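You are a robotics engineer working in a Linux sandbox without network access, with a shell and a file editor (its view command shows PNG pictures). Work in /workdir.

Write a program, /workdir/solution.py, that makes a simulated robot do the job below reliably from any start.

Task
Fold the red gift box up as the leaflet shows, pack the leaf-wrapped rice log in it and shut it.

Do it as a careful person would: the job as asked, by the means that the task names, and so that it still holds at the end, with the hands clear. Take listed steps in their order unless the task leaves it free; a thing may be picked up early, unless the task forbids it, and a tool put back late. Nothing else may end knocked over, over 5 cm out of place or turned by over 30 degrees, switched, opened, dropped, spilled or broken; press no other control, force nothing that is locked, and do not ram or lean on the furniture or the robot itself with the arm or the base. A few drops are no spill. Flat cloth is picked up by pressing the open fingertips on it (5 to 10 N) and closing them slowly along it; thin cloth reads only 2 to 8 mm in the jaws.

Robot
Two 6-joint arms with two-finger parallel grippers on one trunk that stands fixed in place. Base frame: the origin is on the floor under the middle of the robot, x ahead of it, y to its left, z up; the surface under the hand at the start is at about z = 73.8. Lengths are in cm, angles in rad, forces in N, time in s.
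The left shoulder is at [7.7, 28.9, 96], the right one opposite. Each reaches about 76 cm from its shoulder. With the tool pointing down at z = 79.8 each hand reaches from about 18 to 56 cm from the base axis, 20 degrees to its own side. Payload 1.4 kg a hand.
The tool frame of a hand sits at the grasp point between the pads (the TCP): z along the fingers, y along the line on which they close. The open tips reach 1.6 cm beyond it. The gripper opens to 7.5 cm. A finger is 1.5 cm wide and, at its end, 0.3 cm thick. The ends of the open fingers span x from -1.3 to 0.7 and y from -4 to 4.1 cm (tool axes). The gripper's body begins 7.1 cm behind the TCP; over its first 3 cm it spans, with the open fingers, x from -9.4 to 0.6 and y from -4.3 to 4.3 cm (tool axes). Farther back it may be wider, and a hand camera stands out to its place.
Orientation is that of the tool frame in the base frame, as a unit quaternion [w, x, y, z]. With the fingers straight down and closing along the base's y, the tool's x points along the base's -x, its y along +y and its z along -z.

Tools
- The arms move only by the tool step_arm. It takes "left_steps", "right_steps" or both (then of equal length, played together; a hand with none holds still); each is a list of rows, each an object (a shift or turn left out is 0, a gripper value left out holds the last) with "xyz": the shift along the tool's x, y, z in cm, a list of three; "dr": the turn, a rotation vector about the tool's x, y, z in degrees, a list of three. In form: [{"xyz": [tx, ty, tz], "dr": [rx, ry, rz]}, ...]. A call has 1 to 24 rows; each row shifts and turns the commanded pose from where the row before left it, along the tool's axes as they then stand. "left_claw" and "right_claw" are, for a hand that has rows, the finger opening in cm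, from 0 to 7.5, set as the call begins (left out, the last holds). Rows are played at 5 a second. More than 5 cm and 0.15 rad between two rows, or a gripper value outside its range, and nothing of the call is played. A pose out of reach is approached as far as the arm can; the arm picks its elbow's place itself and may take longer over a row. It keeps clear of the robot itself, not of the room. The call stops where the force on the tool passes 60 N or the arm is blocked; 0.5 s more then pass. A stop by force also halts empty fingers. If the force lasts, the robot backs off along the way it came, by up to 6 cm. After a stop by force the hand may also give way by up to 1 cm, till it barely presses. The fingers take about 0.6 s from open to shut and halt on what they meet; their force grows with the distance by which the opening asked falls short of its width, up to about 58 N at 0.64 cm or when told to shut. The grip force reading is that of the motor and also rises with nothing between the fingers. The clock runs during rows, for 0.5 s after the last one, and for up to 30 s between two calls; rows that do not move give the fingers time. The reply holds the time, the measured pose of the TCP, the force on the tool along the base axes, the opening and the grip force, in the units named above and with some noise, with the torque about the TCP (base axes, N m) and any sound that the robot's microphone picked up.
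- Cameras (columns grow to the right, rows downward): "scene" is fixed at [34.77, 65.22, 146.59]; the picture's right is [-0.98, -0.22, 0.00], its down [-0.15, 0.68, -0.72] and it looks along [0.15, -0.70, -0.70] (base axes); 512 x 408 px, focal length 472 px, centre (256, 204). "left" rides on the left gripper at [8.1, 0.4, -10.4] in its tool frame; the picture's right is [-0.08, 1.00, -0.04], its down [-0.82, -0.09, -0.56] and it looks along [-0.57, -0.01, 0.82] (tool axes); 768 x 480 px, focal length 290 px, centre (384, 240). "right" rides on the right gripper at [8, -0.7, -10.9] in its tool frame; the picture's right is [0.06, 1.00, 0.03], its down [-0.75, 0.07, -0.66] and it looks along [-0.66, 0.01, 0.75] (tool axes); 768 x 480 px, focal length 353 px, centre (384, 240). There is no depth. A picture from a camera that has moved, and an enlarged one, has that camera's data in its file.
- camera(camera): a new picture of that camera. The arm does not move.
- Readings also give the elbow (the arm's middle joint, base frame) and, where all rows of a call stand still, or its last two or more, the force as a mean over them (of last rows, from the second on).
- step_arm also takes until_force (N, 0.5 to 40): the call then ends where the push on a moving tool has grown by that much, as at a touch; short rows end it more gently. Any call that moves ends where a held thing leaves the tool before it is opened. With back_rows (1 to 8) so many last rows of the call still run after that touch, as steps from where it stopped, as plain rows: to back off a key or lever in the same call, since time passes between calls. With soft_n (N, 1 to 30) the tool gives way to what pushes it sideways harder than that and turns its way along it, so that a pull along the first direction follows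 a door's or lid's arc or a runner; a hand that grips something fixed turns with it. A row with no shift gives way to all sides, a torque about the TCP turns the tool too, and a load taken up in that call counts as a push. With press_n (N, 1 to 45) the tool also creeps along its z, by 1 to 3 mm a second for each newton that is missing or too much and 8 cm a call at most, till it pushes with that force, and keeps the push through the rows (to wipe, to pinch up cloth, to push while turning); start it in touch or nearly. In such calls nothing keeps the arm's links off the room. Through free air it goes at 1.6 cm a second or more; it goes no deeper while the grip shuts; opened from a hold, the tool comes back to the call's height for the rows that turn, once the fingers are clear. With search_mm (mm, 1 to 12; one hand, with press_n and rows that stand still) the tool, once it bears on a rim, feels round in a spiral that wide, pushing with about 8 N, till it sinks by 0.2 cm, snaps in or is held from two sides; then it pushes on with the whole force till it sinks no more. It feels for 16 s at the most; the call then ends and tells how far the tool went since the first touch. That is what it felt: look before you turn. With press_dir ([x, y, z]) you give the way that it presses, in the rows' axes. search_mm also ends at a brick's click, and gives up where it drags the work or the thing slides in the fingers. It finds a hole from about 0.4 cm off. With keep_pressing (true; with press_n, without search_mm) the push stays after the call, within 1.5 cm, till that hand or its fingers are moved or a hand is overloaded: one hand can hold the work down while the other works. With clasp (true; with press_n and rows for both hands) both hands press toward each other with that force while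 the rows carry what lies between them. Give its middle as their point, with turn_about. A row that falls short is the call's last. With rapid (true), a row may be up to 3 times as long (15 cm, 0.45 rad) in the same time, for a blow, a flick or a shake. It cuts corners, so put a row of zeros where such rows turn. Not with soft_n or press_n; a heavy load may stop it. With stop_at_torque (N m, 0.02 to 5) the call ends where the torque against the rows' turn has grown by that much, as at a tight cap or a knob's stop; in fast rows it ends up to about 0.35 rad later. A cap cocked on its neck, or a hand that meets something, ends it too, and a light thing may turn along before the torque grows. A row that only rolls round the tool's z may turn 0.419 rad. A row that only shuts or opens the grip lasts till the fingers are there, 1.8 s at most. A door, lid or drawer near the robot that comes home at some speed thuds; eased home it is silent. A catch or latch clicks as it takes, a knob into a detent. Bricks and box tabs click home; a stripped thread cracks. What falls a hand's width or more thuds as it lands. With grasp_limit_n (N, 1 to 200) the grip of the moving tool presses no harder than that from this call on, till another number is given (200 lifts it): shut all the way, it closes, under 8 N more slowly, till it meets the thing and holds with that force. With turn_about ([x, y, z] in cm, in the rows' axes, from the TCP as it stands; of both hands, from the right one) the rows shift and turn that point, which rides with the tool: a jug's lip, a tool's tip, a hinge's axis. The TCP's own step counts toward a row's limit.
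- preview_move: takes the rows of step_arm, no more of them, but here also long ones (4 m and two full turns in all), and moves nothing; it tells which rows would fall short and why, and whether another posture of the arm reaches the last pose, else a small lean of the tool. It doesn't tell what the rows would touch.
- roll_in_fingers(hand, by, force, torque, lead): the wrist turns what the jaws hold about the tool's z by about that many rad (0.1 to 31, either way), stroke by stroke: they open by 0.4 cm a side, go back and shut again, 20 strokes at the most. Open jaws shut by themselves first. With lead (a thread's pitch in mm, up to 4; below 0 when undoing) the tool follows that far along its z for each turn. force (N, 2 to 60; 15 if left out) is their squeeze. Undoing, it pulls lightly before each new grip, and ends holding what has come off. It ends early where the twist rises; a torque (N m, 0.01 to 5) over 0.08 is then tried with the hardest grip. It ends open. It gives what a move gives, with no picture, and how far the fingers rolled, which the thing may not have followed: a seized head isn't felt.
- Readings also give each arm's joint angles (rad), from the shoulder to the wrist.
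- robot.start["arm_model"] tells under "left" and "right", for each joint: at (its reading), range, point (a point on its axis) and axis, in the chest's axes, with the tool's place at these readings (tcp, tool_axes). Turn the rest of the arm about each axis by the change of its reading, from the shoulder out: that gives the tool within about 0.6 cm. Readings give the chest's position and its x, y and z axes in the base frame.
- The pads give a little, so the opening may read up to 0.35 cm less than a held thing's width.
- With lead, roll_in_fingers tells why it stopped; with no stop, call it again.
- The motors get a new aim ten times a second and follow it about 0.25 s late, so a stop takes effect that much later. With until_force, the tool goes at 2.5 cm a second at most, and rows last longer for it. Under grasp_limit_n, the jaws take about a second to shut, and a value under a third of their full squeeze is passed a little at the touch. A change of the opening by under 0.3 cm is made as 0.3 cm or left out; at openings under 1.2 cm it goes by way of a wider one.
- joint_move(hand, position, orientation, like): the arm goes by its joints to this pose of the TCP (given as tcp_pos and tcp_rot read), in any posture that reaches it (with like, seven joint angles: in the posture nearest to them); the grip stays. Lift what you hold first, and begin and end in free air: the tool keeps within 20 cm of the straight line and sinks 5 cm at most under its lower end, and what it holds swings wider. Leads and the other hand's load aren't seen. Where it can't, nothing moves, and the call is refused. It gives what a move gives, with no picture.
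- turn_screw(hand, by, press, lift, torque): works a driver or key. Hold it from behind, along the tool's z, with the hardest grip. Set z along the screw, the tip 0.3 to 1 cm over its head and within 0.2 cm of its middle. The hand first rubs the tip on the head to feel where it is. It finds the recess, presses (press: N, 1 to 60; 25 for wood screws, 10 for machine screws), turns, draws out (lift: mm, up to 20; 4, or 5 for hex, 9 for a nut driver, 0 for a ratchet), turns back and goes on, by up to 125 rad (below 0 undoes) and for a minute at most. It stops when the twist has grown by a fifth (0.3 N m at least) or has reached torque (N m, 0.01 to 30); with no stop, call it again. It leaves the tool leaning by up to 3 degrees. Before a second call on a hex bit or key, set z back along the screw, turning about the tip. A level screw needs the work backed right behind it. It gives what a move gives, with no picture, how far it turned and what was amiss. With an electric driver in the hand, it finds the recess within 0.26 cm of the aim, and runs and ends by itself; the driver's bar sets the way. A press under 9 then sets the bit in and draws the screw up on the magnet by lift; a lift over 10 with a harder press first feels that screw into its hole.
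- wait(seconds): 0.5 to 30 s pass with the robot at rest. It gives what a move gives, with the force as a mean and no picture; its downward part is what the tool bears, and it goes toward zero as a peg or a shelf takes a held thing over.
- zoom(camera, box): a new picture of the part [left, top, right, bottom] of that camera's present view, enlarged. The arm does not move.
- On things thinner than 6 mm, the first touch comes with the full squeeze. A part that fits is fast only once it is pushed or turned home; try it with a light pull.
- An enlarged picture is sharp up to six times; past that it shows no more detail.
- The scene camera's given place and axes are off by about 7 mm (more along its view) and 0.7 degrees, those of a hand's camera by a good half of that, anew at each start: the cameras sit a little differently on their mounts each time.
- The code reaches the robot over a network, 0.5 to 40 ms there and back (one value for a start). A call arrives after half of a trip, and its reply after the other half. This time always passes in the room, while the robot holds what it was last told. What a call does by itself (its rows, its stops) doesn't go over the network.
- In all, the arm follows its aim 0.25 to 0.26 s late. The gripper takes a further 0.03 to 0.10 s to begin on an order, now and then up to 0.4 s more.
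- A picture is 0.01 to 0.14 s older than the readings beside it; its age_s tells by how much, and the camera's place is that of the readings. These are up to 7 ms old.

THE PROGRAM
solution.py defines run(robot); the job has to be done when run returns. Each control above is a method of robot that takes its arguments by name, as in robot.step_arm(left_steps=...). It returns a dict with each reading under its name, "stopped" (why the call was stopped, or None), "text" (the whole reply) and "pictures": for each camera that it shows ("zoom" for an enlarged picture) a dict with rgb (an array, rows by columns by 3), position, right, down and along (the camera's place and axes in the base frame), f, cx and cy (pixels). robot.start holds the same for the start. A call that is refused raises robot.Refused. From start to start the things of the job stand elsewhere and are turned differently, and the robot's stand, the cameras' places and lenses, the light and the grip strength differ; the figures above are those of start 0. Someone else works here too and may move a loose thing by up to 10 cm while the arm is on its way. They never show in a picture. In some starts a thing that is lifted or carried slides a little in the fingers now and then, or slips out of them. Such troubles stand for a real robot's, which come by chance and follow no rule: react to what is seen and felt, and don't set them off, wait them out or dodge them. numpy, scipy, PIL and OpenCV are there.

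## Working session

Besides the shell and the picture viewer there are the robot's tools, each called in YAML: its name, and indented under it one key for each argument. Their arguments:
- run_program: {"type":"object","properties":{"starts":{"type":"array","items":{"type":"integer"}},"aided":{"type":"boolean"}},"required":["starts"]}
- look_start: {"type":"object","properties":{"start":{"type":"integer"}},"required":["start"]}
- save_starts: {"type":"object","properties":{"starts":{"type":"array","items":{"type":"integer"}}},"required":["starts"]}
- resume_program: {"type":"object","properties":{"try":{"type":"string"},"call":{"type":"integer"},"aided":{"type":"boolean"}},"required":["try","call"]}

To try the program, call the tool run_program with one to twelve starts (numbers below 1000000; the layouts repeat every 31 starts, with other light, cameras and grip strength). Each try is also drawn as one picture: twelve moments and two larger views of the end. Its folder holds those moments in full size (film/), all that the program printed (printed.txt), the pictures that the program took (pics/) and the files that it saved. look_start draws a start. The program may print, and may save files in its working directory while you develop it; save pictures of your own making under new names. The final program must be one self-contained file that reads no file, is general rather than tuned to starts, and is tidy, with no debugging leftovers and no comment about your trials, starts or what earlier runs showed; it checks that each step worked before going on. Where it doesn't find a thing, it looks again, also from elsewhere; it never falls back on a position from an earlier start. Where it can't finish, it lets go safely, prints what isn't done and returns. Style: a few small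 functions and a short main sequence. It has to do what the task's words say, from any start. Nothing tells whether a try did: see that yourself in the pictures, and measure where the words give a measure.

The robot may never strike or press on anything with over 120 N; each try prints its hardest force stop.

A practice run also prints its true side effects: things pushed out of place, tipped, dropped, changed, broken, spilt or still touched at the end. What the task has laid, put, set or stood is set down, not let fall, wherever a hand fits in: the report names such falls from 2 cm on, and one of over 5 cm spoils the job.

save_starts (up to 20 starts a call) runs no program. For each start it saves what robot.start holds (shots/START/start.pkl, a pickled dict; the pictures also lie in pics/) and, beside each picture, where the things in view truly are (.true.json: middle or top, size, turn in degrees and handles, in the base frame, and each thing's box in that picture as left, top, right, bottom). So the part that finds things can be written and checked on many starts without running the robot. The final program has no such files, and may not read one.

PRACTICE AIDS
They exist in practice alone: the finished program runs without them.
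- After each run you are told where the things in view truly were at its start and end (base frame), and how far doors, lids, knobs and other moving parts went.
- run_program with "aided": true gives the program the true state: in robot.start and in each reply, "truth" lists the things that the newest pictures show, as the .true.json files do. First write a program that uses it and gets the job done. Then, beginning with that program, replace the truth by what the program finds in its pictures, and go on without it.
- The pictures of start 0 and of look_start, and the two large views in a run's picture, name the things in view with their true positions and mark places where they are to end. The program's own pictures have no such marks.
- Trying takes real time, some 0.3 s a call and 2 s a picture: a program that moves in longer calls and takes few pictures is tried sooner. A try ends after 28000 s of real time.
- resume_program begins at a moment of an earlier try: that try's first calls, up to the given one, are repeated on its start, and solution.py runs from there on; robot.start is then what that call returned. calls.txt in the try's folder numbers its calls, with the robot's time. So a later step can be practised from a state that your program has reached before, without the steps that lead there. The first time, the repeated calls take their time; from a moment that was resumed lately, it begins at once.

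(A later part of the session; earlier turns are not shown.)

```bash
cd /workdir && ls && wc -l dev/*.py
```

```text
__pycache__
bak
dev
mk.sh
pics
runs
shots
solution.py
start0
tools
   284 dev/a_core.py
  1590 dev/all.py
   215 dev/b_flat.py
   214 dev/c_box.py
    70 dev/d_things.py
   108 dev/dbg.py
   220 dev/e_moves.py
   224 dev/f_fold.py
    89 dev/g_lid.py
   166 dev/h_steps.py
  3180 total
```

```bash
cd /workdir && cat dev/a_*.py dev/b_*.py
```

```text
import functools
import itertools
import re

import cv2
import numpy as np
from scipy.optimize import least_squares, minimize
from scipy.spatial.distance import cdist
from scipy.spatial.transform import Rotation

TABLE_GUESS = 73.8
UP = np.array([0.0, 0.0, 1.0])
TIP = np.array([0.0, 0.0, 1.6])
JOINTS = [0, 1, 3, 4, 5, 6]
SAG = np.radians([0, 0.08, 0.06, 0.6, 0.7, 0.3])
STIFFNESS = np.array([80, 80, 80, 10, 10, 10])
FRICTION_LAG = np.array([6, 8, 10, 10, 6, 7]) / 1000


class Trouble(Exception):
    """A step did not work."""


# ---------------------------------------------------------------- geometry

def vec(*parts):
    return np.array(parts, float)


def unit(v):
    v = np.asarray(v, float)
    return v / (np.linalg.norm(v, axis=-1, keepdims=True) + 1e-12)


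def rot(v):
    return cv2.Rodrigues(np.asarray(v, float))[0]


def rotvec(R):
    return Rotation.from_matrix(R).as_rotvec()


def heading(deg):
    return vec(np.cos(np.radians(deg)), np.sin(np.radians(deg)), 0)


def attitude(camera, lean=0.0, toward=0.0, slant=0.0):
    """Tool axes: fingers down with the camera side at heading `camera`, the wrist swung to that side
    by `slant`, and then all swung by `lean` so that the fingers point toward heading `toward` (degrees)."""
    x = heading(camera)
    return (rot(np.cross(-UP, heading(toward)) * np.radians(lean)) @ rot(np.cross(UP, x) * np.radians(slant))
            @ np.c_[x, np.cross(-UP, x), -UP])


class View:
    """A picture with the place and axes of its camera."""

    def __init__(self, picture):
        self.rgb = picture["rgb"]
        self.smooth = cv2.GaussianBlur(self.rgb.astype(np.float32), (0, 0), 0.7)
        self.f = picture["f"]
        self.centre = vec(picture["cx"], picture["cy"]) - 0.5
        self.p = np.array(picture["position"], float)
        self.R = Rotation.from_matrix(np.c_[picture["right"], picture["down"], picture["along"]]).as_matrix()

    def project(self, points, pose=None):
        p, R = pose or (self.p, self.R)
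        d = (points - p) @ R
        return self.centre + self.f * d[..., :2] / np.maximum(d[..., 2:], 0.5)

    def ray(self, pixel):
        d = (np.asarray(pixel, float) - self.centre) / self.f
        return np.concatenate([d, np.ones(d.shape[:-1] + (1,))], -1) @ self.R.T

    def colours(self, pixels):
        """The colours at a grid of pixels; not a number outside the picture."""
        if not len(pixels):
            return np.zeros(pixels.shape[:2] + (3,))
        return cv2.remap(self.smooth, np.float32(pixels), None, cv2.INTER_LINEAR, borderValue=(np.nan,) * 3)


# -------------------------------------------------------------------- arms

class Arm:
    """One arm. `chain` is what the motors read; `tip` is where the fingertips
    truly are, in a frame that has the table top at z = 0."""

    def __init__(self, start, name):
        model, chest = start["arm_model"][name], np.array(start["chest position"])
        self.name, self.side = name, 1 if name == "left" else -1
        self.zero = np.array(model["at"])[JOINTS]
        self.limits = np.array(model["range"])[JOINTS]
        self.points = np.array(model["point"])[JOINTS] + chest
        self.axes = unit(np.array(model["axis"])[JOINTS])
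        self.tool = np.array(model["tcp"]) + chest, Rotation.from_matrix(np.array(model["tool_axes"]).T).as_matrix()
        eye = View(start["pictures"][name])
        self.mount = self.tool[1].T @ (eye.p - self.tool[0]), self.tool[1].T @ eye.R
        self.errors = np.zeros(15)
        self.sightings = []
        self.q = self.aim = self.zero

    def chain(self, q):
        R, t, points, axes = np.eye(3), np.zeros(3), [], []
        for axis, point, turn in zip(self.axes, self.points, q - self.zero):
            points.append(R @ point + t)
            axes.append(R @ axis)
            R = R @ rot(axis * turn)
            t = points[-1] - R @ point
        return R @ self.tool[0] + t, R @ self.tool[1], np.array(points), np.array(axes)

    def inverse(self, p, R, q):
        weight = vec(1, 1, 1, 20, 20, 20)
        for _ in range(60):
            at, axes_now, points, axes = self.chain(q)
            miss = np.r_[p - at, cv2.Rodrigues(R @ axes_now.T)[0].ravel()] * weight
            if np.linalg.norm(miss) < 0.003:
                break
            J = np.c_[np.cross(axes, at - points), axes].T * weight[:, None]
            step = np.linalg.solve(J.T @ J + np.eye(6), J.T @ miss)
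            q = np.clip(q + step / max(1, abs(step).max() / 0.4), *self.limits.T)
        return q, np.linalg.norm(miss)

    def sag(self, q):
        p, R, points, axes = self.chain(q)
        places = np.array([points[0], points[1:3].mean(0), points[2:4].mean(0), 0.2 * points[3] + 0.8 * points[4],
                           points[5] - 3.5 * R[:, 2], p + R @ [-4, 0, -9]])
        weights = vec(0, 14.4, 9.6, 4.6, 3.9, 6.9)
        levers = np.array([weights[j:] @ (places[j:] - points[j]) for j in range(6)]) / 100
        return SAG * (axes * np.cross(levers, -UP)).sum(1)

    def tip(self, q=None, errors=None, sag=None):
        q = self.q if q is None else q
        errors = self.errors if errors is None else errors
        p, R = self.chain(q + errors[:6] + (self.sag(q) if sag is None else sag))[:2]
        return p + errors[6:9] - TABLE_GUESS * UP + R @ TIP, R

    def eye_in_tool(self, errors):
        return self.mount[0] + errors[9:12] - TIP, rot(errors[12:]) @ self.mount[1]

    def eye(self, q, errors=None, sag=None):
        errors = self.errors if errors is None else errors
        (p, R), (at, axes) = self.tip(q, errors, sag), self.eye_in_tool(errors)
        return p + R @ at, R @ axes

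    def reach(self, p, R, seed=None, margin=0.02):
        """Motor angles that put the fingertips at a pose, or None."""
        seed = self.zero if seed is None else seed
        limits, self.limits = self.limits, self.limits + self.errors[:6, None]
        q, miss = self.inverse(p - R @ TIP + TABLE_GUESS * UP - self.errors[6:9], R, seed + self.errors[:6])
        self.limits = limits
        q = q - self.errors[:6]
        q = q - self.sag(q)
        inside = min((q - limits[:, 0]).min(), (limits[:, 1] - q).min())
        return q if miss < 0.05 and inside > margin and q[2] > 0.45 else None

    def swing(self, start, end):
        """Motor angles along the straight way of the joints."""
        count = 1
        while True:
            track = np.linspace(start, end, count + 1)
            poses = [self.chain(step)[:2] for step in track]
            size = max(max(np.linalg.norm(a[0] - b[0]) / 4.0, np.linalg.norm(rotvec(a[1].T @ b[1])) / 0.14)
                       for a, b in zip(poses, poses[1:]))
            if size <= 1:
                return list(track[1:])
            count = int(count * size) + 1

    def bulk(self, q):
        """Balls (centre and radius) that enclose the hand and the forearm."""
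        p, R, points, _ = self.chain(q + self.errors[:6])
        half = self.opening / 2
        hand = np.array([(x, side * (half + y), z, r) for side in (1, -1) for x, y, z, r in (
            (0, 0, 0.8, 0.9), (-1, 0, -1.4, 1.7), (-2.3, 0.3, -4.2, 2.6))]
            + [(-4.4, 0, -9, 5.6), (-4.4, 0, -15, 5), (8.5, 0, -11, 3.3), (3, 0, -13, 2.5)])
        balls = np.r_[np.c_[p + hand[:, :3] @ R.T, hand[:, 3]], np.c_[np.r_[np.linspace(*points[2:4], 5), points[4:5]], [5] * 6]]
        return balls + np.r_[self.errors[6:9] - TABLE_GUESS * UP, 0]

    def pressing(self, p, R, force, point=None):
        """The pose to aim at so that the soft arm, held back at (p, R), pushes with a force at a point."""
        q = self.reach(p, R, self.aim, 0.0)
        if q is None:
            return p, R
        tcp, axes_now, points, axes = self.chain(q)
        levers = tcp + axes_now @ TIP + (0 if point is None else point - p) - points
        return self.tip(q + (axes * np.cross(levers / 100, force)).sum(1) / STIFFNESS)


class Rig:
    """Both arms and the cameras."""
    holder = None

    def __init__(self, robot):
        self.robot = robot
        self.arms = self.left, self.right = [Arm(robot.start, name) for name in ("left", "right")]
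        self.scene = View(robot.start["pictures"]["scene"])
        self.scene.p = self.scene.p - TABLE_GUESS * UP
        self.things = {}
        self.note(robot.start)

    def note(self, reply):
        self.reply = reply
        for arm in self.arms:
            w, x, y, z = reply[arm.name + "_tcp_rot"]
            arm.q = arm.inverse(np.array(reply[arm.name + "_tcp_pos"]), Rotation.from_quat([x, y, z, w]).as_matrix(),
                                np.array(reply[arm.name + "_joint angles"])[JOINTS])[0]
            arm.force = np.array(reply[arm.name + "_contact_force"])
            arm.opening = reply[arm.name + "_grip_width"]

    def play(self, tracks, claws=None, **options):
        """Run each arm through its list of motor angles, one row each."""
        count = max(len(track) for track in tracks.values())
        for first in range(0, count, 24):
            call = dict(options)
            for arm, track in tracks.items():
                rows = call[arm.name + "_steps"] = []
                for i in range(first, min(first + 24, count)):
                    p, R = arm.chain(arm.aim)[:2]
                    arm.aim = track[min(i, len(track) - 1)]
                    to, axes = arm.chain(arm.aim)[:2]
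                    rows.append({"xyz": (R.T @ (to - p)).tolist(), "dr": np.degrees(rotvec(R.T @ axes)).tolist()})
                if (claws or {}).get(arm) is not None:
                    call[arm.name + "_claw"] = float(claws[arm])
            self.note(self.robot.step_arm(**call))
            why = self.reply["stopped"] or ""
            if why or "out of reach" in self.reply["text"]:
                for arm in self.arms:
                    if arm in tracks or arm.name in why:
                        self.anchor(arm)
                slip = re.search(r"row (\d+).*left the tool", why)
                rest = slip and {arm: track[first + int(slip[1]) - 1:] or track[-1:] for arm, track in tracks.items()}
                return slip and self.play({arm: arm.swing(arm.aim, t[0]) + t[1:] for arm, t in rest.items()}, claws, **options)
        return True

    def anchor(self, arm):
        """Rows are relative: after one was cut short, give the arm a known aim again."""
        arm.aim = np.clip(arm.q, *(arm.limits + [0.01, -0.01]).T)
        p, R = arm.chain(arm.aim)[:2]
        try:
            self.note(self.robot.joint_move(hand=arm.name, position=p.tolist(), like=np.insert(arm.aim, 2, 0).tolist(),
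                                            orientation=np.roll(Rotation.from_matrix(R).as_quat(), 1).tolist()))
        except self.robot.Refused as refusal:
            print(f"The {arm.name} arm's aim stays uncertain: {refusal}")

    def track(self, arm, poses, pace=2.5):
        """Motor angles along straight lines through fingertip poses, each joint leading by what friction holds it back."""
        q, track = arm.q, [arm.aim]
        p, R = arm.tip(arm.aim)
        for to, axes in poses:
            axes = R if axes is None else axes
            turn = rotvec(axes @ R.T)
            count = int(max(np.linalg.norm(to - p) / pace, np.linalg.norm(turn) / 0.13)) + 1
            for share in np.arange(1, count + 1) / count:
                before, q = q, arm.reach(p + (to - p) * share, rot(turn * share) @ R, q, margin=-0.02)
                if q is None:
                    raise Trouble(f"the {arm.name} hand cannot reach {np.round(to, 1)}")
                track += arm.swing(track[-1], np.clip(q + FRICTION_LAG * np.tanh((q - before) / 0.005), *arm.limits.T))
            p, R = to, axes
        return track[1:]

    def move(self, arm, poses, pace=2.5, claw=None, rest=0, **options):
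        track = self.track(arm, poses, pace)
        return self.play({arm: track + track[-1:] * rest}, {arm: claw}, **options)

    def grip(self, arm, claw, rows=1, **options):
        return self.play({arm: [arm.aim] * rows}, {arm: claw}, **options)

    def look(self, arm):
        view = View(self.robot.camera(camera=arm.name)["pictures"][arm.name])
        R = view.R @ arm.mount[1].T
        view.q = arm.inverse(view.p - R @ arm.mount[0], R, arm.q)[0]
        view.p, view.R = arm.eye(view.q)
        return view

    def overview(self, points=None):
        """The scene camera's picture, enlarged round the given points."""
        if points is None:
            view = View(self.robot.camera(camera="scene")["pictures"]["scene"])
        else:
            pixels, size = self.scene.project(points), self.scene.rgb.shape[1::-1]
            box = np.r_[np.clip(pixels.min(0) - 8, 0, np.subtract(size, 40)), np.clip(pixels.max(0) + 8, 40, size)]
            view = View(self.robot.zoom(camera="scene", box=[int(b) for b in box])["pictures"]["zoom"])
        view.p, view.R = self.scene.p, self.scene.R
        return view


# ---------------------------------------------------------- the flat blank

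# Half of the blank's outline (cm): u runs from the front wall to the lid, v to the left.
OUTLINE = [(-9.7, 0), (-10.0, 0.75), (-10.78, 1.1), (-10.78, 8.85), (-10.66, 8.85), (-10.5, 11.05), (-9.05, 13.52),
           (-5.7, 13.52), (-5.2, 13.52), (-5.2, 14.78), (-4.9, 14.78), (-4.6, 20.8), (4.6, 20.8), (4.9, 14.78),
           (5.2, 14.78), (5.2, 13.52), (5.7, 13.52), (9.05, 13.52), (10.5, 11.05), (10.6, 9.9), (11.0, 9.6),
           (11.5, 9.9), (12.1, 10.7), (12.9, 11.5), (13.95, 12.3), (15.25, 13.13), (18.6, 13.13), (20.35, 8.27),
           (20.76, 8.27), (20.76, 7.85), (23.75, 7.85), (24.6, 7.68), (25.3, 7.2), (25.8, 6.5), (25.98, 5.65),
           (25.98, 0)]
CARD = 0.2


def redness(colours):
    return (colours[..., 0] - colours[..., 1]) / (colours[..., 0] + colours[..., 1] + 20)


def laid(place, points):
    """Points of the blank's frame on the table; place is x, y and the lid's heading (rad)."""
    return np.asarray(points, float) @ rot(UP * place[2]).T + [place[0], place[1], 0]


def outline_samples():
    """Points along the blank's outline, with the outward direction at each."""
    points, normals = [], []
    for a, b in zip(np.array(OUTLINE), np.array(OUTLINE[1:])):
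        count, (du, dv) = int(np.linalg.norm(b - a) / 0.6), unit(b - a)
        for i, side in itertools.product(range(count), (1, -1)):
            u, v = a + (b - a) * (i + 0.5) / count
            points.append((u, side * v, 0))
            normals.append((-dv, side * du, 0))
    return np.array(points), np.array(normals)


def table_map(view, height=0.0, cell=0.5):
    """The picture spread over the table, with the place of each cell."""
    x, y = np.meshgrid(np.arange(-5, 100, cell), np.arange(-55, 70, cell), indexing="ij")
    cells = np.stack([x, y, np.full_like(x, height)], -1)
    return view.colours(view.project(cells)), cells


def card_evidence(view):
    """For each cell of the table's map: 1 where it looks like card, -1 like table, 0 like neither."""
    colours, cells = table_map(view)
    red = np.nan_to_num(redness(colours))
    coloured = np.nan_to_num(np.ptp(colours, axis=-1) / (colours.max(-1) + 10)) > 0.17
    near = coloured & (abs(cells[..., 0] - 50) < 20) & (abs(cells[..., 1] - 5) < 45)
    if near.sum() < 200:
        return 0 * red
    table, card = np.percentile(red[near], [25, 93])
    return np.clip((red - 0.4 * table - 0.6 * card) * 5 / (card - table + 1e-3), -1, 1) * coloured


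def search_blank(*views):
    """Place of the flat blank that best matches the pictures, and how well (0 to 1)."""
    evidence = np.clip(sum(map(card_evidence, views)), -1, 1).astype(np.float32)
    cells = table_map(views[0])[1]
    corners = np.array([(u, v, 0) for u, v in OUTLINE] + [(u, -v, 0) for u, v in OUTLINE[::-1]])
    best = np.zeros(3), 0.0
    for turn in np.radians(np.arange(0, 360, 3)):
        shape = np.zeros((121, 121), np.uint8)
        cv2.fillPoly(shape, [np.round(laid((0, 0, turn), corners)[:, 1::-1] * 2 + 60).astype(np.int32)], 1)
        pattern = 2.0 * shape - cv2.dilate(shape, np.ones((9, 9), np.uint8))
        _, score, _, (j, i) = cv2.minMaxLoc(cv2.matchTemplate(evidence, pattern.astype(np.float32), cv2.TM_CCORR))
        if score / abs(pattern).sum() > best[1]:
            best = vec(*cells[i + 60, j + 60, :2], turn), score / abs(pattern).sum()
    return best


def trace_outline(view, place, pose_of, spread, ranges):
    """Fit the unknowns of `pose_of` (a camera pose) to the blank's edges in a picture.
    Returns them and the edges that agree: points, their pixels and the normals there."""
    points, outward = outline_samples()
    points, outward = laid(place, points), outward @ rot(UP * place[2]).T
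    points[:, 2] = np.where(((view.p - points) * outward).sum(1) > 0, 0.02, CARD - 0.02)
    x = np.zeros(len(spread))
    for span in ranges:
        pose = pose_of(x)
        pixels = view.project(points, pose)
        normals = unit(view.project(points + 0.1 * np.cross(UP, outward), pose) - pixels)[:, ::-1] * [-1, 1]
        steps = np.arange(-span - 3, span + 3.1, 0.5)
        colours = view.colours(pixels[:, None] + normals[:, None] * steps[:, None])
        red = redness(colours)
        drop = np.nan_to_num(red[:, 4:-8] - red[:, 8:-4]) * (red[:, :-12] > 0.22)
        drop *= colours[:, 12:, 0] > 0.45 * colours[:, :-12, 0]
        seen = drop.max(1) > 0.05
        found = (pixels + normals * steps[6:-6][drop.argmax(1), None])[seen]

        def misses(x):
            return np.r_[((view.project(points[seen], pose_of(x)) - found) * normals[seen]).sum(1), x / spread]

        x = least_squares(misses, x, loss="cauchy", f_scale=max(0.7, span / 6), x_scale=spread, max_nfev=20).x
    good = abs(misses(x)[:len(found)]) < 1.2
    return x, (points[seen][good], found[good], normals[seen][good])


def refine_blank(view, place, ranges=(8, 5, 3)):
    """The blank's place by its edges, and the number of edge points that agree."""
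    centre = vec(place[0], place[1], 0)

    def pose_of(x):
        back = rot(-UP * x[2])
        return centre + back @ (view.p - centre - [x[0], x[1], 0]), back @ view.R

    x, edges = trace_outline(view, place, pose_of, vec(3, 3, 0.1), ranges)
    return place + x, len(edges[0])


def sight(view, place, ranges):
    """A camera's true pose by the flat blank at a known place, and the edges that gave it."""
    def pose_of(x):
        return view.p + x[:3], rot(x[3:]) @ view.R

    x, edges = trace_outline(view, place, pose_of, vec(1.5, 1.5, 1.5, 0.08, 0.08, 0.08), ranges)
    return pose_of(x), edges


# ------------------------------------------------------------- calibration

ERROR_SPREAD = np.r_[[0.04] * 6, [2.0] * 3, [0.7] * 3, [0.006] * 3]


def find_fingertips(arm, view):
    """Corners of the two fingertips in the tool's frame, with their pixels, where they show against the card."""
    found = []
    for side in (-1, 1):
        corner = vec(0.6, side * (arm.opening / 2 + 0.12), 0)
        u, v = np.round(view.project(corner, arm.eye_in_tool(arm.errors))).astype(int) - 40
        patch = view.rgb[v:v + 80, u:u + 80].astype(np.float32)
        vivid = cv2.resize(patch[..., 0] - patch[..., 1], None, fx=4, fy=4, interpolation=cv2.INTER_CUBIC)
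        if redness(patch[:4]).min() < 0.2:
            continue
        _, labels, stats, _ = cv2.connectedComponentsWithStats((vivid < 0.52 * np.median(vivid[:16])).astype(np.uint8))
        if len(stats) > 1:
            rows, columns = np.nonzero(labels == 1 + stats[1:, cv2.CC_STAT_AREA].argmax())
            top = columns[rows <= rows.min() + 6]
            if rows.min() > 16 and rows.max() == 319 and np.ptp(top) < 48:
                found.append((corner, vec(u + top.mean() / 4 - 0.375, v + rows.min() / 4 - 0.25)))
    return found


def solve_errors(arm):
    """Joint offsets, the arm's stand and the camera's seat, from all its sightings of the blank."""
    def misses(errors):
        parts = [errors / ERROR_SPREAD]
        for view, sag, (points, pixels, normals), tips in arm.sightings:
            parts.append(((view.project(points, arm.eye(view.q, errors, sag)) - pixels) * normals).sum(1) / 3)
            parts += [(view.project(corner, arm.eye_in_tool(errors)) - pixel) * 1.5 for corner, pixel in tips]
        return np.concatenate(parts)

    fit = least_squares(misses, arm.errors, loss="soft_l1", x_scale=ERROR_SPREAD, max_nfev=25)
    arm.errors = fit.x
    for view, *_ in arm.sightings:
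        view.p, view.R = arm.eye(view.q)
    return 3 * np.median(abs(fit.fun))


def viewpoints(rig, arm, place, count):
    """Postures, as different as can be, from which the hand's camera sees the blank."""
    middle, found = laid(place, (4, 0, 0)), []
    for short in (0, 7, 14, 21):
        target = middle + short * unit((arm.points[0] - middle) * [1, 1, 0])
        for camera, lean, toward in itertools.product(range(0, 360, 30), (12, 35), range(0, 360, 60)):
            R = attitude(camera, lean, toward)
            along = R @ [-0.52, 0, 0.85]
            p = target - 30 * along - R @ arm.eye_in_tool(arm.errors)[0]
            if along[2] < -0.65 and p[2] > 9.5 and p[0] < 54:
                q = arm.reach(p, R, margin=0.12)
                if q is not None and 0.8 < q[2] < 2.5 and clearance(rig, arm, [q]) > 4:
                    found.append(q)
        if len(found) > 2 * count:
            break
    chosen = sorted(found, key=lambda q: np.linalg.norm(q - arm.q))[:1]
    while len(chosen) < min(count, len(found)):
        chosen.append(max(found, key=lambda q: min(np.linalg.norm((q - c) * [1, 1, 1, 1, 1.5, 0.5]) for c in chosen)))
    return sorted(chosen, key=lambda q: q[5])


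def park(rig, *arms):
    rig.play({arm: arm.swing(arm.aim, vec(0, -0.3, 2.05, 1.38, 1.57, 0)) for arm in arms})


def spot_blank(rig):
    """The flat blank's place by the scene camera, with the enlarged picture that gave it."""
    for _ in range(3):
        place, score = search_blank(rig.overview())
        if score > 0.35:
            view = rig.overview(laid(place, outline_samples()[0]))
            return refine_blank(view, place, (14, 8, 5, 3))[0], view
    raise Trouble("the flat box is not in sight")


def calibrate(rig):
    """Use the flat blank as a target to learn where the cameras and fingertips truly are. Returns its place."""
    park(rig, *rig.arms)
    place, view = spot_blank(rig)
    rig.scene.p, rig.scene.R = sight(view, place, (6, 4, 3))[0]
    for arm in rig.arms:
        for _ in range(3):
            arm.sightings, miss = [], np.inf
            for q in viewpoints(rig, arm, place, 7):
                rig.play({arm: arm.swing(arm.aim, q) + [q] * 3}, {arm: 7.5})
                view = rig.look(arm)
                edges = sight(view, place, (50, 35, 25, 16, 10, 6, 4, 3))[1]
                if len(edges[0]) > 60:
                    arm.sightings.append((view, arm.sag(view.q), edges, find_fingertips(arm, view)))
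                    miss = solve_errors(arm)
            park(rig, arm)
            before, place = place, spot_blank(rig)[0]
            if len(arm.sightings) > 3 and miss < 1.2 and np.linalg.norm(laid(place, (20, 0, 0)) - laid(before, (20, 0, 0))) < 0.4:
                break
            arm.errors = np.zeros(15)
        else:
            raise Trouble(f"the {arm.name} hand could not be calibrated")
    return place
```

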